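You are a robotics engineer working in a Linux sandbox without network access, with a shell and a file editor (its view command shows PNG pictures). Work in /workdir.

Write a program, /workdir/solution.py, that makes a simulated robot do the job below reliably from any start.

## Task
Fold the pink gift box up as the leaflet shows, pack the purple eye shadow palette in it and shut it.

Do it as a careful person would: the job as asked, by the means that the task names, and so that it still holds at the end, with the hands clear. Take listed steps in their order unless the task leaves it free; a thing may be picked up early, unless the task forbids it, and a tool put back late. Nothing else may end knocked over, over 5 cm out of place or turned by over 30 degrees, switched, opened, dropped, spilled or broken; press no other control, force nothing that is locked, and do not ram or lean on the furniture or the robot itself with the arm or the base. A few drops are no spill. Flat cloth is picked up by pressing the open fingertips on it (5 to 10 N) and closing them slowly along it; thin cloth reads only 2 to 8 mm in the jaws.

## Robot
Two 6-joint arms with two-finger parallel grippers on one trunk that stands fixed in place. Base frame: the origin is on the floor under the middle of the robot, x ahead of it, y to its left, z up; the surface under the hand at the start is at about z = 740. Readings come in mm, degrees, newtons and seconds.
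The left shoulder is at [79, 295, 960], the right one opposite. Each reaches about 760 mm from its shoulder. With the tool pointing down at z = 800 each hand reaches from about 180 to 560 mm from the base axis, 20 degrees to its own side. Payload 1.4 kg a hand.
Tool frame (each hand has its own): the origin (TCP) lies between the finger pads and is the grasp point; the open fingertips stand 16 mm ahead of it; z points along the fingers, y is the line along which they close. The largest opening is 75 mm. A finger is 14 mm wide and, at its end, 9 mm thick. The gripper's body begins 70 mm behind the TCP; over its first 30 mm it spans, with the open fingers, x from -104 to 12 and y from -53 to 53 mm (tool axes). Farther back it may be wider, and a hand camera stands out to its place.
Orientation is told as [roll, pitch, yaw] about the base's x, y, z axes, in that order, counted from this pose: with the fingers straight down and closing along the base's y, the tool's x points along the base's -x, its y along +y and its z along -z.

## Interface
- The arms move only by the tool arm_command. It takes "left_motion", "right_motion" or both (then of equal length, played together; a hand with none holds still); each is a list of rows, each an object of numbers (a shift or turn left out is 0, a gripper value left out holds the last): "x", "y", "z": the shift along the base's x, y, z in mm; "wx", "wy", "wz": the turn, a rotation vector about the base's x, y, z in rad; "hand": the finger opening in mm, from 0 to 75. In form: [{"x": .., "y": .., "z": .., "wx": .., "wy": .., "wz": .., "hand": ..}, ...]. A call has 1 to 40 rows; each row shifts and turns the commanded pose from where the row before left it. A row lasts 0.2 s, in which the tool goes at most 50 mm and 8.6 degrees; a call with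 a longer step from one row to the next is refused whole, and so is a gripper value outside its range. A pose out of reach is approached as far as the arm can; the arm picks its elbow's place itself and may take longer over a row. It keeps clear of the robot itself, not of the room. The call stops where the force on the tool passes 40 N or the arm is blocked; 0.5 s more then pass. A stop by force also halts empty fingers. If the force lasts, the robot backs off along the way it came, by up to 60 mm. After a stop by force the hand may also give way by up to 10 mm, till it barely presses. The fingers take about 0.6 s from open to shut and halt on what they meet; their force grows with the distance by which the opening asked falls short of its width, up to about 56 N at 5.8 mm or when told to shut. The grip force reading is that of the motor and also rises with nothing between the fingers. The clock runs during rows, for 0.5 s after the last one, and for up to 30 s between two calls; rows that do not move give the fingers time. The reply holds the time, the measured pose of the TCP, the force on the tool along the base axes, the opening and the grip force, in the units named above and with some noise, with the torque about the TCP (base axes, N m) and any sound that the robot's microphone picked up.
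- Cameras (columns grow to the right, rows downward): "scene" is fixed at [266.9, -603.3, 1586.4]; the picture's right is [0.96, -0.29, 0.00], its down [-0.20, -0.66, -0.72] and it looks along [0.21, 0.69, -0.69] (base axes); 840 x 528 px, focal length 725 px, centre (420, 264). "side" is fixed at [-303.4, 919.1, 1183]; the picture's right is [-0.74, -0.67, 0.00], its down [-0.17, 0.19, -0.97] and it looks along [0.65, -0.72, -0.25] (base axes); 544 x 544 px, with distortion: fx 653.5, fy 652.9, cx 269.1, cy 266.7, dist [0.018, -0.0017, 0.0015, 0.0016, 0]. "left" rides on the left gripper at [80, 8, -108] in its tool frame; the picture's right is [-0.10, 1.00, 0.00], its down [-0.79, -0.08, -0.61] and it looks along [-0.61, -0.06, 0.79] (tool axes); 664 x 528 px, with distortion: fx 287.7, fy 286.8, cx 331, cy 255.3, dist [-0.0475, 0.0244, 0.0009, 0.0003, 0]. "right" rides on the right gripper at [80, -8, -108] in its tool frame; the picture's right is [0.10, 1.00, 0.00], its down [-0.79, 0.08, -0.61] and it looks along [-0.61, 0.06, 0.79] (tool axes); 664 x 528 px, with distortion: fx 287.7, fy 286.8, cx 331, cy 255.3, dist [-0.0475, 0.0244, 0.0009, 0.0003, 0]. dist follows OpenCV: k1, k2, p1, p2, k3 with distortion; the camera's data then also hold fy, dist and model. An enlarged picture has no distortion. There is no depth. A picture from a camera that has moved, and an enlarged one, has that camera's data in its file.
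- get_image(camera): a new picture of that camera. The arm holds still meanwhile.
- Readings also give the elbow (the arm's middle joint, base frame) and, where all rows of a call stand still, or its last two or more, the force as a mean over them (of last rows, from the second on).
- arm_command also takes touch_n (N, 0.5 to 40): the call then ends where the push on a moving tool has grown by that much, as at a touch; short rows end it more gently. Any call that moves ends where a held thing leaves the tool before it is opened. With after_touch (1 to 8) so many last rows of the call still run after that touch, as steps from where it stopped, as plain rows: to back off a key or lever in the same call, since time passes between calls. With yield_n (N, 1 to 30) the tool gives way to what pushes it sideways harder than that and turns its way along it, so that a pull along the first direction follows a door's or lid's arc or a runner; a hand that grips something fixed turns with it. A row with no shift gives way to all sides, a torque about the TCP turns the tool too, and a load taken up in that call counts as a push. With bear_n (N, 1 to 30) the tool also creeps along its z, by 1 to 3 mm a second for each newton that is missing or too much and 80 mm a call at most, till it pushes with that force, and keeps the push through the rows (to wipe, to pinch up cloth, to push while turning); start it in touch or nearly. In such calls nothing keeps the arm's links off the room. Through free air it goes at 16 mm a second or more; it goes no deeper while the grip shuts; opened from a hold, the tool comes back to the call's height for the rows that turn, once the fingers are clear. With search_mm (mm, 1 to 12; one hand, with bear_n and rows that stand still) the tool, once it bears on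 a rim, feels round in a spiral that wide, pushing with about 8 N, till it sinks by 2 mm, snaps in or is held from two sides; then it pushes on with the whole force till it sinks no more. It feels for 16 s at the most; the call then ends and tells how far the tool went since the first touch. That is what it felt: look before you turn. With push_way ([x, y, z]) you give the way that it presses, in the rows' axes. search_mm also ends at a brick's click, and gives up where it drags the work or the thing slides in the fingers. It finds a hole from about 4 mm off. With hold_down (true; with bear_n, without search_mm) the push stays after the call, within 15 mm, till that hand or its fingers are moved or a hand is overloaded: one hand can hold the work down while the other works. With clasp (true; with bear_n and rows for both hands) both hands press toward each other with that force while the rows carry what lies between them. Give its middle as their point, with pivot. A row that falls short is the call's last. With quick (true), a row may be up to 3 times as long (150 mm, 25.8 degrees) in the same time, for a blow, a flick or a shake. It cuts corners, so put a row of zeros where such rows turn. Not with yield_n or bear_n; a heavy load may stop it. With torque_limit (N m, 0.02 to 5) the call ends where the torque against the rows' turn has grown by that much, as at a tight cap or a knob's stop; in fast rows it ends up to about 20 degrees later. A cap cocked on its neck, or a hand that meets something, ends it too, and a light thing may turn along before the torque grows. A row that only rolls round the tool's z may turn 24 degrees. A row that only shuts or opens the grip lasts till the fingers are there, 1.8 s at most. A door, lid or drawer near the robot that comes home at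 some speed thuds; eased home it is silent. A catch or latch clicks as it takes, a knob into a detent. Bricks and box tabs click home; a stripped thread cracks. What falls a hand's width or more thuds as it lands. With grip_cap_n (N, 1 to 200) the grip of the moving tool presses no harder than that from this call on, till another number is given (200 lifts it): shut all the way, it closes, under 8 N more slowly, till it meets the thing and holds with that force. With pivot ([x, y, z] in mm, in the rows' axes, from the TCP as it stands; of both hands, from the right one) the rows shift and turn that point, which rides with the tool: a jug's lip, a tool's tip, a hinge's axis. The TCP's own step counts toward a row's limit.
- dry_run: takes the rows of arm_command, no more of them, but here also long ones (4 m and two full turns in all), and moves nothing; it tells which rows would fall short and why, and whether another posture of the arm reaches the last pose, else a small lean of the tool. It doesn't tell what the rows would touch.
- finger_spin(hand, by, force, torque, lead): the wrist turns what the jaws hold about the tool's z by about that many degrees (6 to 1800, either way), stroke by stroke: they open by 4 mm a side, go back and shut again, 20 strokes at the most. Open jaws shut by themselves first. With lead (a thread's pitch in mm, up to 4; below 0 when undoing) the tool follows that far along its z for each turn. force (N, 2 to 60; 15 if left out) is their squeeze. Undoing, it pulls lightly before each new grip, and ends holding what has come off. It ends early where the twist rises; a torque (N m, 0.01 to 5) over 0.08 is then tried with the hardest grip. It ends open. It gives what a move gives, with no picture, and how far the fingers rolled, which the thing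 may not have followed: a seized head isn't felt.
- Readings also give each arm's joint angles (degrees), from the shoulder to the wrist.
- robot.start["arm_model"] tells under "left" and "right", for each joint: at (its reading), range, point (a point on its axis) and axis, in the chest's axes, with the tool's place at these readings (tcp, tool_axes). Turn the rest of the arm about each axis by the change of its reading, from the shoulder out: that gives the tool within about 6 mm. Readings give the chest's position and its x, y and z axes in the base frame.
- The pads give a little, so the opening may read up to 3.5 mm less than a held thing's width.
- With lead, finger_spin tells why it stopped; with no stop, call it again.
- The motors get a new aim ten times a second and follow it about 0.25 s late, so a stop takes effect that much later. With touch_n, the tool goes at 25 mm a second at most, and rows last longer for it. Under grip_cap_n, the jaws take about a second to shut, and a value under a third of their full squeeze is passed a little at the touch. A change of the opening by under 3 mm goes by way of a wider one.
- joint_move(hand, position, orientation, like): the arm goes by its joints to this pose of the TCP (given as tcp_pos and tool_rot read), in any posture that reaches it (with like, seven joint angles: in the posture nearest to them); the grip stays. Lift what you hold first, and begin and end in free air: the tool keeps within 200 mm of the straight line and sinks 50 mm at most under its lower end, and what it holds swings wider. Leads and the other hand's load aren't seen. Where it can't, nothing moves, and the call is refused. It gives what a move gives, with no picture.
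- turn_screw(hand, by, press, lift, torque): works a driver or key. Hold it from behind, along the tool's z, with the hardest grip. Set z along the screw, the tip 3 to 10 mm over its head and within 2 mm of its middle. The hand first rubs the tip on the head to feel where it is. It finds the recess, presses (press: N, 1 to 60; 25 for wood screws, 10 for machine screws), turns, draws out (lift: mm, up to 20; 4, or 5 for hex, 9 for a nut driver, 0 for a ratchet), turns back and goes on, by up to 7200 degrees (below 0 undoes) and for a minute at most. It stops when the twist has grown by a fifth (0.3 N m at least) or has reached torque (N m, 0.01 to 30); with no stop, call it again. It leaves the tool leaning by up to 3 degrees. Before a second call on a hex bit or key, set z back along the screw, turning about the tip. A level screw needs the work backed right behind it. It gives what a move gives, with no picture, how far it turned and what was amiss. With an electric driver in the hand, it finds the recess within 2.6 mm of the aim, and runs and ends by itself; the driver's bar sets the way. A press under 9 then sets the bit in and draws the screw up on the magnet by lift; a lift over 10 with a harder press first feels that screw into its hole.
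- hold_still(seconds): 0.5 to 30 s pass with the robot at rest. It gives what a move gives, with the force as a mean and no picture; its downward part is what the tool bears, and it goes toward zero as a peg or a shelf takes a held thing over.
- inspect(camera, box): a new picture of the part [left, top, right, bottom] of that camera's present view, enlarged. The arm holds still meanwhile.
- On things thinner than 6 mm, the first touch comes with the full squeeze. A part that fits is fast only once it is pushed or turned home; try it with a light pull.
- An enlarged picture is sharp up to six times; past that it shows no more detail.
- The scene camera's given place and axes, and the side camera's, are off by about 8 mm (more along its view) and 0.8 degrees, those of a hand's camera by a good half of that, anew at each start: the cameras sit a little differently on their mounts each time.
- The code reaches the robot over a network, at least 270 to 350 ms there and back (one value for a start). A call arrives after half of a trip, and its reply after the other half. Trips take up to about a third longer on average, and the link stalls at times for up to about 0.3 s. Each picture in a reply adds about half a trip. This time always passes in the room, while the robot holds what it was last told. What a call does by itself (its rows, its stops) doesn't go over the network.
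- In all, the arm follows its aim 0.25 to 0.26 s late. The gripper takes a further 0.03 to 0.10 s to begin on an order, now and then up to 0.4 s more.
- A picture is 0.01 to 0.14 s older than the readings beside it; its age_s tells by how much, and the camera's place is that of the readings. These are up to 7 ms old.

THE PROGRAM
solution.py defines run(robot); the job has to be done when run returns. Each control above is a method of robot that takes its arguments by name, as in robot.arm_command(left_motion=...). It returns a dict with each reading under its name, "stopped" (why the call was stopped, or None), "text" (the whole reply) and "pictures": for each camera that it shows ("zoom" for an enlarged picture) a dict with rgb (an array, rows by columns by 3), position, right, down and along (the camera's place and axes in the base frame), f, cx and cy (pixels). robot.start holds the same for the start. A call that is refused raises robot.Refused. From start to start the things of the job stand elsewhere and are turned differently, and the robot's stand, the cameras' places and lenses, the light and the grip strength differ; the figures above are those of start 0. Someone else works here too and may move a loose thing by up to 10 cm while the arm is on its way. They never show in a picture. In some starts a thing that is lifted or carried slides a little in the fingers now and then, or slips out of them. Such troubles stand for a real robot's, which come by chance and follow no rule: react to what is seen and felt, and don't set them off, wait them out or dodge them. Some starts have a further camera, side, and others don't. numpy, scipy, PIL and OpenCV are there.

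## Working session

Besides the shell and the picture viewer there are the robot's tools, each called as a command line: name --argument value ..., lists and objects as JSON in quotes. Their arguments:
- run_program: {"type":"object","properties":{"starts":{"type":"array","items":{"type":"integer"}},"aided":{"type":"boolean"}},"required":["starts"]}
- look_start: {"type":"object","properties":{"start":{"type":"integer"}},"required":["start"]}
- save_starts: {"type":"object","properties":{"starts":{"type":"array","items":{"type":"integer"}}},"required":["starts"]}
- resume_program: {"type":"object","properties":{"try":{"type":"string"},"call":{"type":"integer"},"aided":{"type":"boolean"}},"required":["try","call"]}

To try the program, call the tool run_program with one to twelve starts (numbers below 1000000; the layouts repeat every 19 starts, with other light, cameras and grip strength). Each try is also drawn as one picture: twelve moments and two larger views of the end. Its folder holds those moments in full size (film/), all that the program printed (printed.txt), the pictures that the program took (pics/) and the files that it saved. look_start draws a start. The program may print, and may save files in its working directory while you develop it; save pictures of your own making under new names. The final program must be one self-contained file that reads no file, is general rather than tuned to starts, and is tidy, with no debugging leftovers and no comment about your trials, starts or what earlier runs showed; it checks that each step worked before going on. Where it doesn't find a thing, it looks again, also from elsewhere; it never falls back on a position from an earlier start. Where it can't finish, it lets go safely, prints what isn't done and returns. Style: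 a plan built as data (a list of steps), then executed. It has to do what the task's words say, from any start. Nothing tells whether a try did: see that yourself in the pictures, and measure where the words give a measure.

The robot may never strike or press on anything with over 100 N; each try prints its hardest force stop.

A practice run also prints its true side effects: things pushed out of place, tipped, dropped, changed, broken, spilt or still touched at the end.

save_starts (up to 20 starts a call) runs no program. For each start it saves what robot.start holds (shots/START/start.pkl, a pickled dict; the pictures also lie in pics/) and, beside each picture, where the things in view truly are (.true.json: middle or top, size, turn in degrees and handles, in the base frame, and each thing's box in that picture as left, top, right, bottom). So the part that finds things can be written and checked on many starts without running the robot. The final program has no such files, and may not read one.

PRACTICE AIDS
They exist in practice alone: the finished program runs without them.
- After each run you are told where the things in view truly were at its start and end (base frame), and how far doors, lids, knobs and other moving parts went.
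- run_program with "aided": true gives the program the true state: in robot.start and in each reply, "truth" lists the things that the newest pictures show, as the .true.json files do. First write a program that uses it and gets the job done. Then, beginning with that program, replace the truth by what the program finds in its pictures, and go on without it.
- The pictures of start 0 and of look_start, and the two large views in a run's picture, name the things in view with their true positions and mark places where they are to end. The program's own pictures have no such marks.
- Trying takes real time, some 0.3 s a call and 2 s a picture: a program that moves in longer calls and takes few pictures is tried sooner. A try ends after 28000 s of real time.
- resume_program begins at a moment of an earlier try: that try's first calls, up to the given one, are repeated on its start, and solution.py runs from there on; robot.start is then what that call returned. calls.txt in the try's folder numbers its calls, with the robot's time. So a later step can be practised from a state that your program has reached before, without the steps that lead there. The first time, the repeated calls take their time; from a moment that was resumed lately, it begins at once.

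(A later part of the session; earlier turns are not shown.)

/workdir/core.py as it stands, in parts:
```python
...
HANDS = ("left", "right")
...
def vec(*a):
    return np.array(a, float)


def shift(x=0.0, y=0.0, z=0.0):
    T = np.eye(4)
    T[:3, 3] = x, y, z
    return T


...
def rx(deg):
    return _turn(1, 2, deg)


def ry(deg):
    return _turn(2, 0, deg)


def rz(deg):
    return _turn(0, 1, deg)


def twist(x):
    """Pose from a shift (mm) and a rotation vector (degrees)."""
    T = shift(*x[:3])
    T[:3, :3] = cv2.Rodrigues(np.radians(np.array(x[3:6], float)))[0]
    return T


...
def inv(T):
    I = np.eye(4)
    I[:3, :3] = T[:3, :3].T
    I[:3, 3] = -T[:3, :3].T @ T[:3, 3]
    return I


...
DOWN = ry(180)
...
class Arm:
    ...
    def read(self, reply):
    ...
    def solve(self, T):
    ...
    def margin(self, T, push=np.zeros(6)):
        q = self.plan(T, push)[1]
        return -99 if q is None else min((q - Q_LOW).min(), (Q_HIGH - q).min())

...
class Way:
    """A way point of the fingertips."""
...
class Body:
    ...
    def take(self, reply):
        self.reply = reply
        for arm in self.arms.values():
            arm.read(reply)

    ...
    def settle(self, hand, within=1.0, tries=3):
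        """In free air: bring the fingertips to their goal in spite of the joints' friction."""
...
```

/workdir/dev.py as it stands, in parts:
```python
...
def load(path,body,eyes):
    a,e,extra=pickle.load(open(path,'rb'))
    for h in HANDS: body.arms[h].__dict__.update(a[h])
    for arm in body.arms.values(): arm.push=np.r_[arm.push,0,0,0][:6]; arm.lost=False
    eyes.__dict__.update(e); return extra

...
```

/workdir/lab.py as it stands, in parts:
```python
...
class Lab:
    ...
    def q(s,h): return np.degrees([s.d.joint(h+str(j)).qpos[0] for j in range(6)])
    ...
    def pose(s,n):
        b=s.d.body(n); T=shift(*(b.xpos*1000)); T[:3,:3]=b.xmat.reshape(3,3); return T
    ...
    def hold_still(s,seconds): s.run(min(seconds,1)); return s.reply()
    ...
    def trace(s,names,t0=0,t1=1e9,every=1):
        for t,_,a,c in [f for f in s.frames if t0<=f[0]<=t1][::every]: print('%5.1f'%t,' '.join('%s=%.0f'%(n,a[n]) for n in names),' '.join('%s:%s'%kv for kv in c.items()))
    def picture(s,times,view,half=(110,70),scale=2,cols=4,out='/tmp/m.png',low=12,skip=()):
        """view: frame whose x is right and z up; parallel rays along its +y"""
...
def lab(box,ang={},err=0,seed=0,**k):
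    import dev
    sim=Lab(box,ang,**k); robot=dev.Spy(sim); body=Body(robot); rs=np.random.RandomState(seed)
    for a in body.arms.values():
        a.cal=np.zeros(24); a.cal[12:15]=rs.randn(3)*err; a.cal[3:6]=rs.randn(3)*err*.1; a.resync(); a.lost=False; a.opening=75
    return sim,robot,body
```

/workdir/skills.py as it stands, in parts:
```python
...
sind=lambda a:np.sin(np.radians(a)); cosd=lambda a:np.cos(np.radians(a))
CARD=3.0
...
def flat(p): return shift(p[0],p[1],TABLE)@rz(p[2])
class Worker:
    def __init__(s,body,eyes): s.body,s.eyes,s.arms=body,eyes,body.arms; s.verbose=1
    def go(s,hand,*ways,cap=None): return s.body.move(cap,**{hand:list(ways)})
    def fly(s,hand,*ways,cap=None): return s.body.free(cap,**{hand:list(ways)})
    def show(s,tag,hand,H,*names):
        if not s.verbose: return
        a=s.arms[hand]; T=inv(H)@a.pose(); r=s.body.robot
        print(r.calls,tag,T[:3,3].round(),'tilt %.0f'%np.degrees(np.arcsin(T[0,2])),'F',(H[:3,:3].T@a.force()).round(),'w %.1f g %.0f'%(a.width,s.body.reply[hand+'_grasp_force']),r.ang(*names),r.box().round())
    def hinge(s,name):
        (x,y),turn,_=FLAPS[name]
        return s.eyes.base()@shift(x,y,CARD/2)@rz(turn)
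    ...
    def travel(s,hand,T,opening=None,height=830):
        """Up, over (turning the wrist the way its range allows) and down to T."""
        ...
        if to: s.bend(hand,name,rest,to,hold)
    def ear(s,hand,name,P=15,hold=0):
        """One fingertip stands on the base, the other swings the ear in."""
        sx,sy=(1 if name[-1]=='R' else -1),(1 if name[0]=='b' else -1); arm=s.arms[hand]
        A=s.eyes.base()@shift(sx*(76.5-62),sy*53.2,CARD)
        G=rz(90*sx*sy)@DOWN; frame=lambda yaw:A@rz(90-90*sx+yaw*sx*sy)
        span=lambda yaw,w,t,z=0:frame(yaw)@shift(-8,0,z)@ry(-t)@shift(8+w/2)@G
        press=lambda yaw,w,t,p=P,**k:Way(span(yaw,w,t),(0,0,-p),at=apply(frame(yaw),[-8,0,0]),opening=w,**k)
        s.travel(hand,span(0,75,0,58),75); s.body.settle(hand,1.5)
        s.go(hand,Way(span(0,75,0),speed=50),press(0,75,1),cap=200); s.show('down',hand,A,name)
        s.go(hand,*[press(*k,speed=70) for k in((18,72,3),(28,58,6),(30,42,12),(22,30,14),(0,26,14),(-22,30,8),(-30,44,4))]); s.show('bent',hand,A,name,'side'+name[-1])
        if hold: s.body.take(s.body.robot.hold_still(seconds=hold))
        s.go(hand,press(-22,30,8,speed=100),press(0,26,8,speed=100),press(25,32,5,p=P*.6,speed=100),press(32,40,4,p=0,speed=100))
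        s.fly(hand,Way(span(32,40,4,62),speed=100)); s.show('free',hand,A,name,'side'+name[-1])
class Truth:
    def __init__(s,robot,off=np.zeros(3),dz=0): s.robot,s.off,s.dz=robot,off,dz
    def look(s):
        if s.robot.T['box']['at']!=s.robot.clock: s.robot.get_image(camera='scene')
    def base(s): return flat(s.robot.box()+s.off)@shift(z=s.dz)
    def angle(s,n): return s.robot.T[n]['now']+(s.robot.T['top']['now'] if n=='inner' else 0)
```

```bash
cd /workdir && cat dev.py see.py vis.py lab.py /tmp/t1.py solution.py mont.py
```

```text
from see import *
from skills import *
np.set_printoptions(suppress=True,precision=1,linewidth=170)
SHORT={'pink gift box':'box','purple eye shadow palette':'pal','left side':'sideL','right side':'sideR','left front ear':'fearL','right front ear':'fearR','left back ear':'bearL','right back ear':'bearR','front wall':'front','wall top':'top','inner wall':'inner','back wall':'back','lid':'lid','lid flap':'flap','left lid wing':'wingL','right lid wing':'wingR'}
class Spy:
    """wraps the robot and keeps the newest truth"""
    def __init__(s,robot): s._r=robot; s.start=robot.start; s.Refused=robot.Refused; s.T={}; s.clock=0; s.calls=0; s.states={}; s.things=None; s.note(robot.start)
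    def note(s,r):
        s.clock=r.get('clock',s.clock)
        for t in r.get('truth',[]):
            n=SHORT.get(t['name']) or SHORT.get(t['name'].replace('pink gift box ',''))
            if n: s.T[n]=dict(t,at=s.clock)
    def __getattr__(s,n):
        def f(**k):
            s.snap(); r=getattr(s._r,n)(**k); s.note(r); s.calls+=1; return r
        return f
    def snap(s):
        if s.things:
            body,eyes=s.things
            s.states[s.calls]=pickle.dumps(({h:body.arms[h].__dict__ for h in HANDS},{k:v for k,v in eyes.__dict__.items() if k not in('body','robot')},s.T))
    def box(s): b=s.T['box']; return vec(*b['centre'][:2],b['yaw'])
    def ang(s,*ns): return ' '.join('%s=%s%s'%(n,s.T[n]['now'] if n in s.T else None,'' if n in s.T and s.T[n]['at']==s.clock else '?') for n in ns)
PARK={'left':shift(270,330,930)@DOWN,'right':shift(270,-330,930)@DOWN}
def quick_cal(body,eyes,n=8):
    rs=np.random.RandomState(1); c=apply(flat(eyes.box),[0,30,0])
    body.move(**{h:[Way(PARK[h],speed=180)] for h in HANDS})
    for h in HANDS:
        arm=body.arms[h]; P=[]
        while len(P)<n:
            T=shift(*np.clip(c[:2]+rs.uniform(-70,70,2),[280,-100],[450,250]),rs.uniform(780,850))@rx(rs.uniform(-30,30))@ry(rs.uniform(-25,10))@rz(rs.uniform(-110,110))@DOWN
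            cam=(T@arm.mount)[:3,3]
            if arm.margin(T)>10 and cam[2]>840 and cam[0]>230: P.append(T)
        P.sort(key=lambda T:arm.solve(T)[5])
        for T in P:
            body.move(**{h:[Way(T,speed=180,opening=75)]}); eyes.survey(h)
        body.move(**{h:[Way(PARK[h],speed=180)]})
    print('cal',eyes.calibrate().max().round(1),len(eyes.shots),eyes.box)
def save(name,body,eyes,extra=None):
    pickle.dump(({h:body.arms[h].__dict__ for h in HANDS},{k:v for k,v in eyes.__dict__.items() if k not in('body','robot')},extra),open(name+'.pkl','wb'))
    print('SAVED',name,'after call',body.robot.calls)
def load(path,body,eyes):
    a,e,extra=pickle.load(open(path,'rb'))
    for h in HANDS: body.arms[h].__dict__.update(a[h])
    for arm in body.arms.values(): arm.push=np.r_[arm.push,0,0,0][:6]; arm.lost=False
    eyes.__dict__.update(e); return extra

sind=lambda a:np.sin(np.radians(a)); cosd=lambda a:np.cos(np.radians(a))
def session(f):
    def run(robot):
        robot=Spy(robot); body=Body(robot); eyes=Eyes(body)
        if robot.start['clock']>0:
            name,call=open('/workdir/resume.txt').read().split(); robot.calls=int(call)
            if name.startswith('008'): load('/workdir/runs/008_start7/cal.pkl',body,eyes)
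            else:
                robot.states={k:v for k,v in pickle.load(open('/workdir/runs/%s/states.pkl'%name,'rb')).items() if k<=robot.calls}
                a,e,T=pickle.loads(robot.states[robot.calls]); eyes.__dict__.update(e); robot.T={**T,**robot.T}
                for h in HANDS: body.arms[h].__dict__.update(a[h])
        robot.things=body,eyes
        try: f(robot,body,eyes)
        except Trouble as e: print('TROUBLE',e)
        finally: robot.snap(); pickle.dump(robot.states,open('states.pkl','wb'))
    return run
from core import *
import vis
from vis import View, frames, fit, draw


def flat(p):
    return shift(p[0], p[1], TABLE) @ rz(p[2])


class Eyes:
    def __init__(self, body):
        self.body, self.robot = body, body.robot
        self.shots = []
        self.box = None

    def view(self, camera):
        return View(self.robot.get_image(camera=camera)["pictures"][camera])

    def survey(self, hand, loose=1.0):
        """Measure the hand camera's pose over the flat blank and keep it for the calibration."""
        arm, v, F = self.body.arms[hand], self.view(hand), frames({})
        guess = inv(flat(self.box)) @ arm.pose() @ arm.camera()
        model = lambda x: (F, [((guess @ twist(x))[:3, :3], (guess @ twist(x))[:3, 3])])
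        x, info = fit([v], model, np.zeros(6), vec(15, 15, 15, 4, 4, 4), (40, 30, 15, 8, 4, 3) if loose else (15, 8, 4, 3))
        good = info["n"] > 60 and info["rms"] < 0.7
        if good:
            W = np.linalg.inv(np.linalg.cholesky(info["cov"] + np.diag(vec(.5, .5, .5, .15, .15, .15) ** 2)))
            self.shots.append((hand, arm.q.copy(), arm.levers(arm.q)[1], guess @ twist(x), W))
        return good, x, info

    def calibrate(self):
        from scipy.optimize import least_squares
        arms, box0 = self.body.arms, self.box.copy()
        def split(x):
            return {h: CAL_MEAN + CAL_SPREAD * x[24 * i:24 * i + 24] for i, h in enumerate(HANDS)}, box0 + x[48:] * vec(20, 20, 5)
        def misses(x):
            cal, box = split(x)
            B = inv(flat(box))
            return [W @ untwist(inv(seen) @ B @ arms[h].true_pose(q, w, cal[h]) @ arms[h].camera(cal[h])) for h, q, w, seen, W in self.shots]
        x0 = np.r_[np.concatenate([(arms[h].cal - CAL_MEAN) / CAL_SPREAD for h in HANDS]), 0, 0, 0]
        r = least_squares(lambda x: np.concatenate(misses(x) + [x]), x0, max_nfev=6)
        cal, self.box = split(r.x)
        for h in HANDS:
            arm = arms[h]
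            q = arm.plan(arm.goal, arm.push)[0]
            arm.cal = cal[h]
            arm.goal = arm.true_pose(q, arm.levers(q)[1])
        return np.array([np.linalg.norm(m) for m in misses(r.x)])
import numpy as np, cv2
from scipy.optimize import least_squares
from xlib import *
ZB,ZT=0.7,2.3
def rv(w):
    return cv2.Rodrigues(np.asarray(w,float))[0]
def sym(*pts): return list(pts)+[(-x,y) for x,y in pts[::-1]]
def _panels():
    P={'base':(None,(0,0),(1,0),sym((76.5,-56.6),(76.5,56.6))),
       'front':('base',(0,-56.6),(-1,0),sym((77.8,-99.7),(77.8,-60.5),(76.5,-56.6))),
       'top':('front',(0,-99.7),(-1,0),sym((74,-106.3),(74,-99.7))),
       'inner':('top',(0,-106.3),(-1,0),sym((70.7,-146.9),(74,-106.3))),
       'back':('base',(0,56.6),(1,0),sym((76.5,56.6),(76.5,99.4))),
       'lid':('back',(0,99.4),(1,0),sym((72.3,99.4),(72.3,202.5))),
       'flap':('lid',(0,202.5),(1,0),sym((67,202.5),(55.2,236.7)))}
    for s,n in((1,'R'),(-1,'L')):
        m=lambda pts:[(s*x,y) for x,y in pts][::s]
        P['side'+n]=('base',(s*76.5,0),(0,-s),m([(76.5,-53.2),(119.5,-53.2),(119.5,53.2),(76.5,53.2)]))
        P['fear'+n]=('side'+n,(0,-53.2),(-1,0),m([(79.7,-108.8),(107.7,-108.8),(118,-89),(118,-53.2),(79.7,-53.2)]))
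        P['bear'+n]=('side'+n,(0,53.2),(1,0),m([(79.7,53.2),(118,53.2),(118,83),(107.3,103.2),(79.7,103.2)]))
        P['wing'+n]=('lid',(s*72,0),(0,-s),m([(72,105.5),(78,106.5),(86.3,112.3),(97,125),(107,143.7),(107,181.8),(72,195)]))
        P['tab'+n]=('inner',(0,0),(1,0),m([(26,-149.9),(58,-149.9),(59.5,-146.9),(24.5,-146.9)]))
    return P
PANELS=_panels(); NAMES=list(PANELS)
SLOTS=[[(s*24,-52),(s*60.3,-52),(s*60.3,-47.8),(s*24,-47.8)][::s] for s in(1,-1)]
def frames(ang):
    """4x4 pose of each panel in the box's frame"""
    F={}
    for n,(par,pt,ax,_) in PANELS.items():
        T=np.eye(4); a=ang.get(n,0.)
        if a:
            R=rv(np.radians(a)*A(ax[0],ax[1],0)); o=A(pt[0],pt[1],1.5); T[:3,:3]=R; T[:3,3]=o-R@o
        F[n]=T if par is None else F[par]@T
    return np.array([F[n] for n in NAMES])
def _planes(poly):
    p=np.array(poly,float); d=np.roll(p,-1,0)-p; n=np.c_[d[:,1],-d[:,0]]/np.linalg.norm(d,axis=1)[:,None]
    return np.vstack([np.c_[n,0*n[:,0]],[0,0,1],[0,0,-1]]),np.r_[(n*p).sum(1),ZT,-ZB]
PLANES=[_planes(PANELS[n][3]) for n in NAMES]
def cast(F,o,d):
    """first panel hit by rays o+t*d (box frame): distance, panel, face"""
    best=np.full(len(d),np.inf); who=np.full(len(d),-1); face=who.copy()
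    for i,(N,c) in enumerate(PLANES):
        R,t=F[i,:3,:3],F[i,:3,3]; ol=(o-t)@R; den=d@(R@N.T); num=c-N@ol
        den=np.where(np.abs(den)<1e-9,1e-9,den); tt=num/den
        ent=np.where(den<0,tt,-np.inf); tin=ent.max(1); tout=np.where(den>0,tt,np.inf).min(1)
        hit=(tin<tout)&(tin>0)&(tin<best)
        if i==0:
            q=ol+(d@R)*np.where(hit,tin,0)[:,None]; q2=ol+(d@R)*np.where(hit,tout,0)[:,None]
            ins=lambda q:(np.abs(np.abs(q[:,0])-42.15)<18.15)&(np.abs(q[:,1]+49.9)<2.1)
            hit&=~(ins(q)&ins(q2))
        best[hit]=tin[hit]; who[hit]=i; face[hit]=ent.argmax(1)[hit]
    return best,who,face
def _samples(step=5):
    out=[]
    for i,n in enumerate(NAMES):
        for poly in [PANELS[n][3]]+(SLOTS if i==0 else []):
            p=np.array(poly,float)
            for a,b in zip(p,np.roll(p,-1,0)):
                L=np.linalg.norm(b-a); k=max(1,int(round(L/step)))
                for u in (np.arange(k)+.5)/k:
                    for z in(ZB,ZT): out.append((i,*(a+u*(b-a)),z,*((b-a)/L),0))
    out=np.array(out); return out[:,0].astype(int),out[:,1:4],out[:,4:]
SP,SX,SD=_samples()
class View:
    def __init__(s,pic):
        s.f=A(pic['f'],pic.get('fy',pic['f'])); s.c=A(pic['cx'],pic['cy']); im=pic['rgb']
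        if 'dist' in pic:
            K=np.array([[s.f[0],0,s.c[0]],[0,s.f[1],s.c[1]],[0,0,1]]); im=cv2.undistort(im,K,np.array(pic['dist'],float))
        s.rgb=im; s.R=np.array([pic['right'],pic['down'],pic['along']],float).T; s.p=A(*pic['position'])
        u,_,vt=np.linalg.svd(s.R); s.R=u@vt
        b=cv2.GaussianBlur(im.astype(np.float32),(0,0),0.7); L=np.log(b+6); s.L=L
        s.g=L[...,0]+L[...,2]-2*L[...,1]; s.rb=L[...,0]-L[...,2]; s.v=b.max(2)
        S=np.clip((s.g-0.14)/0.2,-1,1); dark=np.clip((s.v-45)/25,0,1)
        s.S=np.where(S>0,S*np.clip((s.rb-0.02)/0.08,0,1)*np.maximum(dark,np.clip((s.g-0.25)/0.1,0,1)),S*np.clip((s.v-60)/25,0,1)).astype(np.float32)
    def proj(s,Pc): return s.c+s.f*Pc[...,:2]/Pc[...,2:]
    def rays(s,uv):
        d=np.c_[(uv-s.c)/s.f,np.ones(len(uv))]; return d/np.linalg.norm(d,axis=1)[:,None]
def samp(M,uv): return cv2.remap(M,uv[...,0].astype(np.float32),uv[...,1].astype(np.float32),cv2.INTER_LINEAR,borderValue=0)
def to_cam(F,R,p,idx,X): return (np.einsum('nij,nj->ni',F[idx,:3,:3],X)+F[idx,:3,3]-p)@R
def outline(v,F,R,p):
    """sample points on the outline of the box as seen by a camera at (R,p) in the box frame"""
    Pc=to_cam(F,R,p,SP,SX); k=np.where(Pc[:,2]>15)[0]; uv=v.proj(Pc[k]); h,w=v.S.shape
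    ok=(uv[:,0]>4)&(uv[:,1]>4)&(uv[:,0]<w-5)&(uv[:,1]<h-5); k,uv=k[ok],uv[ok]
    t=v.proj(to_cam(F,R,p,SP[k],SX[k]+SD[k]*0.1))-uv; t/=np.linalg.norm(t,axis=1)[:,None]+1e-9; n=np.c_[t[:,1],-t[:,0]]
    hit=lambda e:cast(F,p,v.rays(uv+e*n)@R.T)[1]>=0
    a,b=hit(0.15),hit(-0.15); n[a]*=-1; ok=(a!=b)&~hit(3)&hit(-3)
    return k[ok],uv[ok],n[ok]
def match(v,uv,n,reach):
    e=np.arange(-reach-3,reach+3.1,0.5); prof=samp(v.S,uv[:,None]+e[None,:,None]*n[:,None])
    cs=np.c_[np.zeros(len(uv)),np.cumsum(prof,1)]; j=np.arange(6,len(e)-6)
    ins=(cs[:,j]-cs[:,j-6])/6; out=(cs[:,j+7]-cs[:,j+1])/6
    sc=np.where((ins>0.35)&(out<-0.35),ins-out-0.3*np.abs(e[j])/reach,-9); b=sc.argmax(1); ok=sc.max(1)>0
    r=np.arange(len(uv)); w=prof[r[:,None],j[b][:,None]+np.arange(-5,6)]; hi=w[:,:3].max(1,keepdims=True); lo=w[:,-3:].min(1,keepdims=True)
    off=e[j[b]]-2.75+0.5*np.clip((w-lo)/(hi-lo+1e-6),0,1).sum(1)
    return ok,off
def fit(views,model,x0,sig,reaches=(30,15,8,4,3),mean=None):
    """model(x) -> (panel frames, [(R,p) of each view in the box frame])"""
    x=np.array(x0,float); mean=x.copy() if mean is None else mean; sig=np.array(sig,float)
    for reach in reaches:
        F,cams=model(x); C=[]; tot=0
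        for v,(R,p) in zip(views,cams):
            k,uv,n=outline(v,F,R,p); tot+=len(k)
            if len(k): ok,off=match(v,uv,n,reach); C.append((k[ok],n[ok],((uv*n).sum(1)+off)[ok]))
            else: C.append((k,n,np.zeros(0)))
        def res(x):
            F,cams=model(x)
            return np.concatenate([(v.proj(to_cam(F,R,p,SP[k],SX[k]))*n).sum(1)-t for v,(R,p),(k,n,t) in zip(views,cams,C)])
        for it in range(4):
            r=res(x); J=np.array([(res(x+np.eye(len(x))[i]*sig[i]*1e-3)-r)*1e3 for i in range(len(x))]).T
            c=max(0.8,reach/(2+2*it)); w=1/(1+(r/c)**2)/max(1.5,c)**2
            H=J.T@(J*w[:,None])+np.eye(len(x)); x=x-sig*np.linalg.solve(H,J.T@(w*r)+(x-mean)/sig)
    r=res(x)
    return x,dict(n=len(r),tot=tot,rms=float(np.sqrt(np.mean(np.minimum(r*r,4)))) if len(r) else 9,sd=sig*np.sqrt(np.diag(np.linalg.inv(H))),cov=np.linalg.inv(H)*np.outer(sig,sig),C=C,r=r)
def draw(v,F,R,p,scale=1):
    im=cv2.resize(np.ascontiguousarray(v.rgb[...,::-1]),None,fx=scale,fy=scale,interpolation=cv2.INTER_CUBIC)
    Pc=to_cam(F,R,p,SP,SX); k=Pc[:,2]>15; Pc=Pc[k]; d=np.linalg.norm(Pc,axis=1); t,_,_=cast(F,p,(Pc/d[:,None])@R.T)
    for u in v.proj(Pc[t>d-1.0]):
        if np.abs(u).max()<3000: cv2.circle(im,tuple(np.round((u+.5)*scale-.5).astype(int)),1,(0,255,0),-1)
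    return im
"""my own small physics stand-in for the robot (development only)"""
import numpy as np, mujoco, cv2
from scipy.spatial.transform import Rotation as Rot
from core import *
import vis
LONG={'sideL':'left side','sideR':'right side','fearL':'left front ear','fearR':'right front ear','bearL':'left back ear','bearR':'right back ear','front':'front wall','top':'wall top','inner':'inner wall','back':'back wall','lid':'lid','flap':'lid flap','wingL':'left lid wing','wingR':'right lid wing'}
CREASE={'side':106,'fear':38,'bear':38,'front':153,'top':148,'inner':148,'back':153,'lid':145,'flap':134,'wing':90}
S=lambda *a:' '.join('%.6f'%(x/1000) for x in np.ravel(a))
def build(mu,mut,mup):
    assets=[]
    def mesh(n,pts): assets.append('<mesh name="%s" vertex="%s"/>'%(n,S(pts))); return n
    def panel(n,org):
        par,pt,ax,poly=vis.PANELS[n]; p=np.array(poly,float)
        if n=='base': p=p*[.985,.98]
        if n[:4]=='side': p=p*[1,.99]
        o=vec(pt[0],pt[1],0)*(np.abs(np.array([ax[1],ax[0],0])))
        a=cv2.contourArea(p.astype(np.float32))
        pts=[(x-o[0],y-o[1],z) for x,y in p for z in(-1.5,1.5)]
        g='<geom name="%s" type="mesh" mesh="%s" mass="%f" class="card"/>'%(n,mesh(n,pts),a*0.55e-6)
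        kids=''.join(panel(k,o) for k in vis.PANELS if vis.PANELS[k][0]==n and k[:3]!='tab')
        j='<freejoint name="box"/>' if par is None else '<joint name="%s" axis="%d %d 0" range="-60 180" stiffness="1" damping="%f" armature="2e-5"/>'%(n,*ax,3e-5*CREASE[n.rstrip('LR')])
        return '<body name="%s" pos="%s">%s%s%s</body>'%(n,S(o-org),j,g,kids)
    def arm(h):
        s=-1 if h=='left' else 1; fl=np.radians([.2,.6,.55,.6,.3,.25])*[80,80,80,10,10,10]*.6
        J=lambda i,ax,ref=0:'<joint name="%s%d" axis="%s" ref="%f" frictionloss="%f" damping="%f" armature="%f" solimpfriction=".999 .9999 .001" solreffriction=".004 1"/>'%(h,i,ax,ref,fl[i],[5,5,5,1.,1.,.6][i],[.03,.03,.03,.002,.002,.002][i])
        I=lambda m,z:'<inertial pos="0 0 %f" mass="%f" diaginertia=".002 .002 .001"/>'%(z,m)
        def finger(k,n):
            gs=''.join(f'<geom name="{h}{n}{i}" type="box" size="{S((x1-x0)/2,t/2,(z1-z0)/2)}" pos="{S((x0+x1)/2,k*t/2,-(z0+z1)/2)}" class="hand"/>' for i,(z0,z1,x0,x1,t) in enumerate(((0,9.3,-7,7,8),(9.3,28,-31,7,8.5),(28,47,-50,8,13),(47,66,-72,10,15),(66,86,-104,12,15.5))))
            return f'<body name="{h}{n}" gravcomp="1"><joint name="{h}{n}" type="slide" axis="0 {k} 0" range="-.003 .0378" damping="150" armature=".2"/><inertial pos="0 0 -.04" mass=".07" diaginertia="1e-4 1e-4 1e-4"/>{gs}</body>'
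        hand=f'''<body name="{h}hand" pos="{S(44,0,182.3)}" gravcomp="1">{I(.4,-.11)}<geom name="{h}body" type="box" size="{S(58,50,15)}" pos="{S(-46,0,-101)}" class="hand"/><geom name="{h}motor" type="cylinder" size="{S(34,45)}" pos="{S(-44,0,-160)}" class="hand"/><geom name="{h}cam" type="box" size="{S(22,22,20)}" pos="{S(88,-8*s,-138)}" class="hand"/>{finger(1,'A')}{finger(-1,'B')}</body>'''
        b=lambda pos,j,i,inner,g='':'<body pos="%s" gravcomp="1">%s%s%s%s</body>'%(S(*pos),j,i,g,inner)
        cap=lambda L,r,n:f'<geom name="{h}{n}" type="capsule" fromto="0 0 0 0 0 {L/1000}" size="{r/1000}" class="hand"/>'
        return b((60,-300*s,960),J(0,'0 0 1'),I(.3,0),b((20,0,0),J(1,'0 1 0'),I(1.2,.13),b((0,0,264),J(2,'0 1 0',13.76),I(1,.12),b((0,0,252.2),J(3,'0 1 0',-13.76),I(.45,.04),b((0,0,74),J(4,'1 0 0'),I(.4,0),b((0,0,0),J(5,'0 0 1'),I(.1,.02),hand)),cap(74,35,'wrist')),cap(252,32,'fore'))))
    box=panel('base',vec(0,0,0)); arms=arm('left').replace('class="hand"','class="handL"')+arm('right').replace('class="hand"','class="handR"')
    act=''.join(f'<position joint="{h}{i}" kp="{k}"/>' for h in HANDS for i,k in enumerate([80,80,80,10,10,10]))+''.join(f'<position joint="{h}A" kp="{2*2*9700}" forcerange="-112 112"/>' for h in HANDS)
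    eq=''.join(f'<joint joint1="{h}A" joint2="{h}B" solref=".003 1" solimp=".99 .999 .001"/>' for h in HANDS)
    eq+=''.join(f'<joint name="latch{n}" joint1="{n}" polycoef="1.5708 0 0 0 0" active="false" solref=".01 1" solimp=".99 .999 .001"/>' for n in('front','top','inner'))
    return f'''<mujoco><option timestep=".001" cone="elliptic" impratio="10" integrator="implicitfast"/><default><geom solref=".003 1" solimp=".98 .999 .0005"/>
<default class="card"><geom friction="{mut}" contype="1" conaffinity="7"/></default><default class="handL"><geom friction="{mu}" contype="2" conaffinity="5" mass="0"/></default><default class="handR"><geom friction="{mu}" contype="4" conaffinity="3" mass="0"/></default></default>
<asset>{''.join(assets)}</asset><worldbody><geom name="table" type="plane" size="2 2 .1" pos="0 0 .74" friction="{mut}" conaffinity="7"/>{box}<body name="pal" pos="0.4 -0.6 .749"><freejoint name="pal"/><geom name="pal" type="box" size=".048 .027 .009" mass=".08" class="card"/></body>{arms}</worldbody><equality>{eq}</equality><actuator>{act}</actuator></mujoco>'''
class Lab:
    class Refused(Exception): pass
    def __init__(s,box,ang={},k=0.0044,mu=.75,mut=.45,mup=.75,q0=None):
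        s.m=m=mujoco.MjModel.from_xml_string(build(mu,mut,mup)); s.d=d=mujoco.MjData(m); s.names=list(LONG)
        s.ix=np.array([m.joint(n).qposadr[0] for n in s.names]); s.peak=np.array([ang[n]/.575+13 if ang.get(n) else 0. for n in s.names])
        for n in s.names: m.jnt_stiffness[m.joint(n).id]=k*CREASE[n.rstrip('LR')]; d.joint(n).qpos=np.radians(ang.get(n,0))
        s.place('box',box,741.5)
        s.arm={}; s.cmd={}; s.asked={h:75. for h in HANDS}; s.set=dict(s.asked); s.cap={h:200 for h in HANDS}; s.log=[]; s.latched=False; s.frames=[]; s.worst={}
        for i,h in enumerate(HANDS):
            a=Arm.__new__(Arm); a.root=shift(60,300 if h=='left' else -300,960); s.arm[h]=a
            s.cmd[h]=shift(280,330 if h=='left' else -330,930)@DOWN@inv(TIP); q=np.radians(a.solve(s.cmd[h]@TIP))
            for j in range(6): d.joint(h+str(j)).qpos=q[j]
            d.ctrl[6*i:6*i+6]=q; d.joint(h+'A').qpos=d.joint(h+'B').qpos=d.ctrl[12+i]=.0375
        s.run(.2); d.time=0; s.start=s.reply()
    def place(s,n,p,z): s.d.joint(n).qpos=np.r_[p[0]/1000,p[1]/1000,z/1000,np.cos(np.radians(p[2])/2),0,0,np.sin(np.radians(p[2])/2)]
    def width(s,h): return 1000*float(s.d.joint(h+'A').qpos[0]+s.d.joint(h+'B').qpos[0])
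    def q(s,h): return np.degrees([s.d.joint(h+str(j)).qpos[0] for j in range(6)])
    def angles(s): return dict(zip(s.names,np.degrees(s.d.qpos[s.ix])))
    def run(s,t,aims=None):
        d=s.d; n=int(round(t/.01)); c0=d.ctrl[:12].copy()
        for k in range(n):
            if aims is not None: d.ctrl[:12]=c0+(aims-c0)*(k+1)/n
            for i,h in enumerate(HANDS):
                w=s.width(h); tgt=s.asked[h] if s.asked[h]>0 else -4.; v=1.25 if s.cap[h]>60 or tgt>s.set[h] else .22
                s.set[h]=max(s.set[h]+np.clip(tgt-s.set[h],-v,v),w-min(s.cap[h]*.65,56)/9.7); d.ctrl[12+i]=s.set[h]/2000
            a=np.degrees(d.qpos[s.ix]); s.peak=np.maximum(s.peak,a); s.m.qpos_spring[s.ix]=np.radians(.575*np.maximum(s.peak-13,0))
            if not s.latched and a[6]>80 and abs(a[7]+a[8]-180)<6 and abs(a[7]-90)<25:
                s.latched=True; d.eq_active[2:5]=1; s.log.append('click')
            mujoco.mj_step(s.m,d,10)
    def contacts(s,least=.5):
        out={}; f=np.zeros(6)
        for i,c in enumerate(s.d.contact):
            mujoco.mj_contactForce(s.m,s.d,i,f); k=tuple(sorted((s.m.geom(c.geom1).name,s.m.geom(c.geom2).name))); out[k]=out.get(k,0)+f[0]
        return {'-'.join(k).replace('left','l').replace('right','r'):round(v,1) for k,v in out.items() if v>least and not('table' in k and ('base' in k or 'pal' in k))}
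    def pose(s,n):
        b=s.d.body(n); T=shift(*(b.xpos*1000)); T[:3,:3]=b.xmat.reshape(3,3); return T
    def reply(s):
        r=dict(stopped=None,text='\n'.join(s.log),clock=round(s.d.time,1),pictures={}); s.log=[]
        for i,h in enumerate(HANDS):
            q=s.q(h); g=-1 if h=='left' else 1; T=s.arm[h].chain(q)[6]@inv(TIP)
            r[h+'_joint angles']=[g*q[0],q[1],0,q[2],q[3],g*q[4]+90,g*q[5]]; r[h+'_tcp_pos']=list(T[:3,3])
            r[h+'_tool_rot']=list(Rot.from_matrix((T@inv(DOWN))[:3,:3]).as_euler('xyz',degrees=True)); r[h+'_grip_width']=max(0,s.width(h)); r[h+'_grasp_force']=max(0,-s.d.actuator_force[12+i]/2)
        yaw=lambda T:np.degrees(np.arctan2(T[1,0],T[0,0])); B=s.pose('base'); P=s.pose('pal')
        r['truth']=[dict(name='pink gift box',centre=B[:3,3],yaw=yaw(B),tilt=np.degrees(np.arccos(min(1,B[2,2])))),dict(name='purple eye shadow palette',centre=P[:3,3],yaw=yaw(P))]+[dict(name='pink gift box '+LONG[n],now=round(a,1)) for n,a in s.angles().items()]
        return r
    def arm_command(s,left_motion=None,right_motion=None,grip_cap_n=None,**k):
        mo={'left':left_motion,'right':right_motion}
        for h in HANDS:
            if mo[h] and grip_cap_n: s.cap[h]=grip_cap_n
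        for j in range(len(left_motion or right_motion)):
            aims=s.d.ctrl[:12].copy()
            for i,h in enumerate(HANDS):
                if not mo[h]: continue
                row=mo[h][j]; v=vec(*(row.get(c,0) for c in('x','y','z','wx','wy','wz')))
                if np.linalg.norm(v[:3])>50 or np.linalg.norm(v[3:])>np.radians(8.6): raise s.Refused('row too long %s'%row)
                T=twist(np.r_[0,0,0,np.degrees(v[3:])])@s.cmd[h]; T[:3,3]=s.cmd[h][:3,3]+v[:3]; s.cmd[h]=T
                aims[6*i:6*i+6]=np.radians(s.arm[h].solve(T@TIP)); s.asked[h]=row.get('hand',s.asked[h])
            s.run(.2,aims); s.watch()
        s.run(.4); s.watch(); return s.reply()
    def watch(s):
        for h in HANDS:
            lag=np.linalg.norm((s.arm[h].chain(s.q(h))[6]@inv(TIP))[:3,3]-s.cmd[h][:3,3])
            if lag>95 and not any('lag' in l for l in s.log): s.log.append('%s lag %.0f'%(h,lag))
        for k,v in s.contacts(.05).items():
            if any(w in k for w in('body','motor','cam','wrist','fore')) and k not in s.worst: s.worst[k]=v; s.log.append('HIT %s %s'%(k,v))
        s.frames.append((s.d.time,s.d.qpos.copy(),s.angles(),s.contacts()))
    def hold_still(s,seconds): s.run(min(seconds,1)); return s.reply()
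    def get_image(s,camera): return s.reply()
    def trace(s,names,t0=0,t1=1e9,every=1):
        for t,_,a,c in [f for f in s.frames if t0<=f[0]<=t1][::every]: print('%5.1f'%t,' '.join('%s=%.0f'%(n,a[n]) for n in names),' '.join('%s:%s'%kv for kv in c.items()))
    def picture(s,times,view,half=(110,70),scale=2,cols=4,out='/tmp/m.png',low=12,skip=()):
        """view: frame whose x is right and z up; parallel rays along its +y"""
        d=mujoco.MjData(s.m); ims=[]
        for t in times:
            f=min(s.frames,key=lambda f:abs(f[0]-t)); d.qpos[:]=f[1]; mujoco.mj_kinematics(s.m,d); polys=[]
            for g in range(s.m.ngeom):
                n=s.m.geom(g).name; ty=s.m.geom_type[g]; sz=s.m.geom_size[g]
                if ty==0 or any(k in n for k in skip): continue
                if ty==7: i=s.m.geom_dataid[g]; P=s.m.mesh_vert[s.m.mesh_vertadr[i]:][:s.m.mesh_vertnum[i]]
                elif ty==6: P=np.array([(x,y,z) for x in(-1,1) for y in(-1,1) for z in(-1,1)])*sz
                else: P=np.array([(sz[0]*np.cos(a),sz[0]*np.sin(a),z*sz[1]) for a in np.arange(8)*np.pi/4 for z in(-1,1)])
                P=apply(inv(view),(P@d.geom_xmat[g].reshape(3,3).T+d.geom_xpos[g])*1000); polys.append((n,P))
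            im=np.full((2*half[1]*scale,2*half[0]*scale,3),255,np.uint8)
            px=lambda P:np.round(np.c_[P[:,0]+half[0],2*half[1]-low-P[:,2]]*scale).astype(np.int32)
            for n,P in sorted(polys,key=lambda p:-p[1][:,1].mean()):
                col=(200,0,0) if n[:4]=='left' else (0,130,0) if n[:5]=='right' else (0,0,230) if n[-1] not in 'LR' else (200,120,230)
                cv2.polylines(im,[cv2.convexHull(px(P))],True,col,1,cv2.LINE_AA)
            cv2.putText(im,'%.1f'%f[0],(3,14),0,.45,(0,0,0),1); im[:,-1]=0; im[-1]=0; ims.append(im)
        while len(ims)%cols: ims.append(ims[0]*0+255)
        cv2.imwrite(out,np.vstack([np.hstack(ims[i:i+cols]) for i in range(0,len(ims),cols)]))
def lab(box,ang={},err=0,seed=0,**k):
    import dev
    sim=Lab(box,ang,**k); robot=dev.Spy(sim); body=Body(robot); rs=np.random.RandomState(seed)
    for a in body.arms.values():
        a.cal=np.zeros(24); a.cal[12:15]=rs.randn(3)*err; a.cal[3:6]=rs.randn(3)*err*.1; a.resync(); a.lost=False; a.opening=75
    return sim,robot,body
import sys; sys.path.insert(0,'/workdir')
from lab import *; from dev import *; from skills import *
sim,robot,body=lab((410,90,30),{'sideR':82,'sideL':82}); w=Worker(body,Truth(robot))
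for n in ('fearL','fearR'):
    t0=robot.clock; w.ear('left',n)
    t=[f[0] for f in sim.frames if f[0]>t0 and any(n in k for k in f[3])]
sim.trace([n,'side'+n[-1]],t[0]-.5,t[-1]+.5,2)
sim.picture(np.linspace(t[0]-.5,t[-1]+.5,12),w.eyes.base()@shift(40,-50,0)@rx(-90),half=(90,75),low=75,skip=('A3','A4','B3','B4','body','motor','cam','wrist','fore'))
import sys; sys.path.insert(0,'/workdir')
from dev import *
@session
def run(robot,body,eyes):
  tr=Truth(robot,eyes.off,-3.5); w=Worker(body,tr); L=body.arms['left']
  w.travel('left',PARK['left']); eyes.view('scene'); name='sideL'
  def edge(s):
    a=tr.angle(name); return w.hinge(name)@shift(43*cosd(a)+s*1.5*sind(a),-30,43*sind(a))
  for label,g,plan in (('-x',0,((8,4),(10,4),(12,4),(14,6),(20,24),(26,26),(31,28),(35,28))),('-x+y',45,((8,4),(16,8),(26,18),(35,20)))):
    for s in (1,-1):
      res=[]; G=rz(g+(180 if s>0 else 0))@DOWN
      if L.margin(edge(s)@G)<4: G=rz(-g+(180 if s>0 else 0))@DOWN
      w.travel('left',edge(s)@shift(s*65,0,20)@G,0)
      for h,x in plan:
        E=edge(s)
        w.go('left',Way(E@shift(s*65,0,-h)@G,speed=100),Way(E@shift(s*(x+30),0,-h)@G,speed=100),Way(E@shift(s*x,0,-h)@G,speed=25))
        T=inv(edge(s))@L.pose(); res.append('h%.0f:%.0f(%.0f)'%(-T[2,3],s*T[0,3],(inv(E)@edge(s))[0,3]))
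        w.go('left',Way(edge(s)@shift(s*65,0,-h)@G,speed=100))
      print(label,s,res,robot.ang('sideL'),robot.box())
import sys,cv2,numpy as np,glob
def mont(files,cols,w,out,crop=None,gamma=1.0):
    ims=[]
    for f in files:
        im=cv2.imread(f)
        if crop: im=im[crop[1]:crop[3],crop[0]:crop[2]]
        if gamma!=1: im=(255*(im/255.)**gamma).astype(np.uint8)
        h=int(w*im.shape[0]/im.shape[1]); im=cv2.resize(im,(w,h),interpolation=cv2.INTER_AREA)
        cv2.putText(im,f.split('/')[-1][:-4],(3,14),0,0.45,(0,255,0),1); ims.append(im)
    H=max(i.shape[0] for i in ims); ims=[np.pad(i,((0,H-i.shape[0]),(0,0),(0,0))) for i in ims]
    while len(ims)%cols: ims.append(ims[0]*0)
    cv2.imwrite(out,np.vstack([np.hstack(ims[i:i+cols]) for i in range(0,len(ims),cols)]))
if __name__=='__main__':
    g=1.0
    a=sys.argv[1:]
    if a[0].startswith('g'): g=float(a.pop(0)[1:])
    mont(a[2:],int(a[0]),int(a[1]),'/tmp/m.png',gamma=g)
```

View /workdir/start0/pics/000_scene.png

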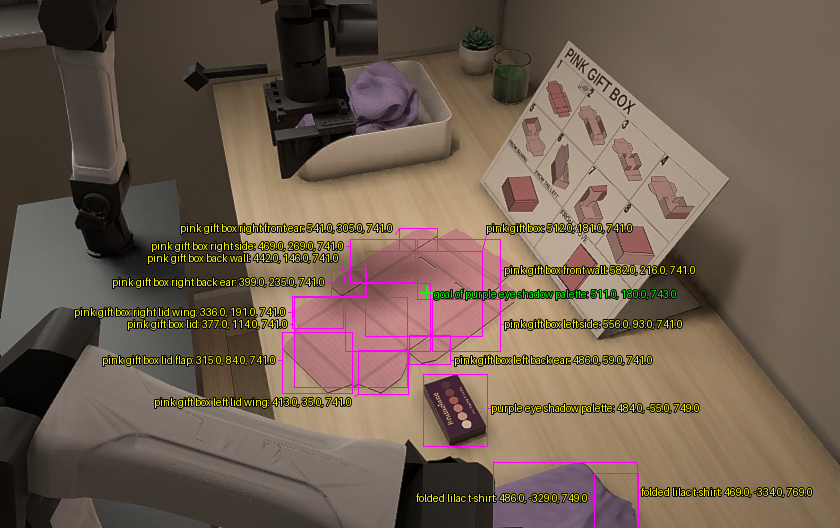

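```bash
cd /workdir
python3 - <<'E'
import json,glob
for s in (7,0,3,12):
    t=json.load(open(glob.glob('shots/%d/pics/*scene.true.json'%s)[0]))
    t=t if isinstance(t,list) else t.get('things',t)
    print(s,[(x['name'][:14],[round(v) for v in x.get('centre',x.get('top',[]))],x.get('size'),x.get('yaw')) for x in t if 'box ' not in x['name']])
E
```

```text
7 [('pink gift box', [373, 186, 741], [153.0, 113.0, 3.0], -96.0), ('purple eye sha', [352, -36, 749], [96.0, 54.0, 18.0], 166.0), ('folded lilac t', [369, -284, 769], [286.0, 372.0, 20.0], -89.0)]
0 [('pink gift box', [512, 181, 741], [153.0, 113.0, 3.0], 116.0), ('purple eye sha', [484, -55, 749], [96.0, 54.0, 18.0], 96.0), ('folded lilac t', [469, -334, 769], [286.0, 372.0, 20.0], -89.0), ('folded lilac t', [486, -329, 749], [286.0, 372.0, 20.0], -91.0)]
3 [('pink gift box', [273, 123, 741], [153.0, 113.0, 3.0], -31.0), ('purple eye sha', [321, -181, 749], [96.0, 54.0, 18.0], 144.0), ('folded lilac t', [369, -434, 769], [286.0, 372.0, 20.0], -89.0), ('folded lilac t', [386, -429, 749], [286.0, 372.0, 20.0], -91.0)]
12 [('pink gift box', [532, 152, 741], [153.0, 113.0, 3.0], 77.0), ('purple eye sha', [531, -70, 749], [96.0, 54.0, 18.0], -16.0), ('folded lilac t', [469, -334, 769], [286.0, 372.0, 20.0], -89.0), ('folded lilac t', [486, -329, 749], [286.0, 372.0, 20.0], -91.0)]
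```

```bash
cd /workdir && python3 - <<'E'
s=open('skills.py').read()
a=s.index("    def ear("); b=s.index("class Truth")
new='''    def hold(s,hand,xy,lean,P=14):
        """Closed fingertips press the blank down at a point of it."""
        B=s.eyes.base(); arm=s.arms[hand]
        T=max((B@stance((*xy,CARD+1),h,lean) for h in(0,180)),key=arm.margin)
        s.travel(hand,shift(z=15)@T,0); s.go(hand,Way(T,speed=40),Way(T,(0,0,-P)))
    def unhold(s,hand):
        T=s.arms[hand].pose(); s.fly(hand,Way(T,speed=100),Way(shift(z=60)@T,speed=100))
    def ear(s,hand,name,to=130,r=36,hold=0,plates=90):
        """Closed fingertips push the ear round, low down."""
        sx,sy=(1 if name[-1]=='R' else -1),(1 if name[0]=='b' else -1); arm=s.arms[hand]; B=s.eyes.base()
        R=stance((0,0,0),plates*sy)[:3,:3]
        def at(psi,off=0,force=0,z=9,lean=None,**k):
            e,n=vec(-sx*sind(psi),sy*cosd(psi),0),vec(sx*cosd(psi),sy*sind(psi),0)
            reach=7*abs(n@R[:,0])+8*abs(n@R[:,1])
            p=vec(sx*77.5,sy*53.2,z)+r*e+(1.5+reach+off)*n
            return Way(B@stance(p,plates*sy,n[:2]*np.interp(psi,(0,90,130),(14,6,0))),B[:3,:3]@(-n*force),**k)
        F=lambda psi:2.92*min(psi,.425*psi+7.5)/r
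        s.travel(hand,at(0,18,z=58).T,0)
        s.go(hand,at(0,14,speed=80),*[at(p,0,F(p),speed=60) for p in np.linspace(0,to,10)]); s.show('bent',hand,B,name,'side'+name[-1])
        if hold: s.body.take(s.body.robot.hold_still(seconds=hold))
        rest=.575*(to-13)
        s.fly(hand,*[at(p,0,2.92*(p-rest)/r,speed=100) for p in np.linspace(to,rest,5)[1:]],at(rest-15,5,speed=100),at(rest-15,5,z=62,speed=100)); s.show('free',hand,B,name,'side'+name[-1])
    def repose(s,goal):
        """Pinch a standing side and slide the box toward a pose, as far as one wrist can."""
        B=s.eyes.base(); now=vec(B[0,3],B[1,3],np.degrees(np.arctan2(B[1,0],B[0,0]))); d=goal-now; d[2]=wrap(d[2]); best=None
        for name in('sideL','sideR'):
            rest=s.eyes.angle(name)
            if rest<50: continue
            for hand in HANDS:
                for g in(90,-90):
                    G=s.hinge(name)@ry(90-rest)@shift(z=24)@rz(g)@DOWN; arm=s.arms[hand]
                    if arm.margin(G@shift(z=-40))<4: continue
                    path=[]; q=arm.solve(G)
                    for u in np.linspace(0,1,21):
                        T=shift(z=3)@flat(now+d*vec(u*u,u*u,u))@inv(flat(now))@G
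                        if arm.margin(T)<4 or abs(arm.solve(T)[5]-q[5])>60: break
                        path.append(T); q=arm.solve(T)
                    score=len(path)+min(map(arm.margin,path),default=0)/100
                    if best is None or score>best[0]: best=score,hand,G,path
        _,hand,G,path=best
        s.travel(hand,G@shift(z=-35),40); s.go(hand,Way(G),Way(G,opening=0,time=.8),cap=200)
        s.go(hand,*[Way(T,speed=90) for T in path]); T=shift(z=-3)@path[-1]
        s.go(hand,Way(T,time=.4),Way(T,opening=40,time=.6)); s.fly(hand,Way(T@shift(z=-40),speed=100)); s.eyes.look(); s.show('posed',hand,B,'sideL','sideR')
        return len(path)==21
    def carry(s,hand,src,dst,width=66):
        """src, dst: poses of the palette's middle"""
        arm=s.arms[hand]
        G=max((shift(z=-5)@rz(g)@DOWN for g in(0,180)),key=lambda G:min(arm.margin(src@G),max(arm.margin(dst@rz(k)@G) for k in(0,180))))
        dst=max((dst@rz(k) for k in(0,180)),key=lambda D:arm.margin(D@G))
        s.travel(hand,shift(z=35)@src@G,75); s.body.settle(hand); s.go(hand,Way(src@G),Way(src@G,opening=0,time=1),cap=25)
        print('grip',arm.width)
        s.travel(hand,shift(z=50)@dst@G); s.body.settle(hand); s.go(hand,Way(dst@G,speed=40),Way(dst@G,opening=width,time=.8),cap=200)
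        s.fly(hand,Way(shift(z=60)@dst@G,speed=80))
'''
s=s[:a]+new+s[b:]
s=s.replace("class Worker:","""wrap=lambda a:(a+180)%360-180
def stance(p,plates,lean=(0,0)):
    \"\"\"Fingertips at p, their wide edge toward a heading, the hand leaning by a vector of degrees.\"\"\"
    return twist(np.r_[p,-lean[1],lean[0],0])@rz(plates)@DOWN
class Worker:""")
open('skills.py','w').write(s)
E
cat > /tmp/t1.py <<'E'
import sys; sys.path.insert(0,'/workdir')
from lab import *; from dev import *; from skills import *
sim,robot,body=lab((350,50,3),{'sideR':82,'sideL':82}); w=Worker(body,Truth(robot))
w.hold('right',(0,-125),(0,-15))
for n in ('bearL','bearR'): w.ear('left',n,plates=72)
w.unhold('right'); w.hold('left',(0,150),(0,15))
for n in ('fearL','fearR'):
    t0=robot.clock; w.ear('right',n,plates=72)
    t=[f[0] for f in sim.frames if f[0]>t0 and any(n in k for k in f[3])]
sim.trace([n,'side'+n[-1]],t[0]-.5,t[-1]+.5,2)
sim.picture(np.linspace(t[0]-.5,t[-1]+.5,12),w.eyes.base()@shift(40,-50,0)@rx(-90),half=(90,75),low=75,skip=('A3','A4','B3','B4','body','motor','cam','wrist','fore'))
E
python3 /tmp/t1.py
```

```text
4 bent [-64.  45.   9.] tilt -4 F [-1. -5. -3.] w 0.0 g 0 bearL=112.0 sideL=85.8 [343.  45.   6.]
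5 free [-59.  88.  62.] tilt 6 F [-0.  1.  2.] w 0.0 g 0 bearL=57.0 sideL=82.0 [343.  45.   6.]
7 bent [75. 44. 17.] tilt 6 F [-0. -7. -3.] w 0.0 g 0 bearR=99.2 sideR=82.6 [356.  37.  -0.]
8 free [61. 88. 63.] tilt -5 F [-0.  0.  0.] w 0.0 g 0 bearR=52.7 sideR=82.0 [356.  37.  -0.]Traceback (most recent call last):
  File "/tmp/t1.py", line 8, in <module>
    t0=robot.clock; w.ear('right',n,plates=72)
                    ~~~~~^^^^^^^^^^^^^^^^^^^^^
  File "/workdir/skills.py", line 95, in ear
    s.travel(hand,at(0,18,z=58).T,0)
    ~~~~~~~~^^^^^^^^^^^^^^^^^^^^^^^^
  File "/workdir/skills.py", line 37, in travel
    return s.fly(hand,*ways,Way(T,opening=opening,speed=120))
           ~~~~~^^^^^^^^^^^^^^^^^^^^^^^^^^^^^^^^^^^^^^^^^^^^^
  File "/workdir/skills.py", line 13, in fly
    def fly(s,hand,*ways,cap=None): return s.body.free(cap,**{hand:list(ways)})
                                           ~~~~~~~~~~~^^^^^^^^^^^^^^^^^^^^^^^^^
  File "/workdir/core.py", line 262, in free
    done = self.move(cap, **ways)
  File "/workdir/core.py", line 245, in move
    plans = {h: self._rows(self.arms[h], t + t[-1:] * (n - len(t))) for h, t in tracks.items()}
                ~~~~~~~~~~^^^^^^^^^^^^^^^^^^^^^^^^^^^^^^^^^^^^^^^^^
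  File "/workdir/core.py", line 229, in _rows
    raise Trouble("the %s arm cannot reach %s" % (arm.hand, T[:3, 3].round()))
core.Trouble: the right arm cannot reach [249. -52. 830.]
```

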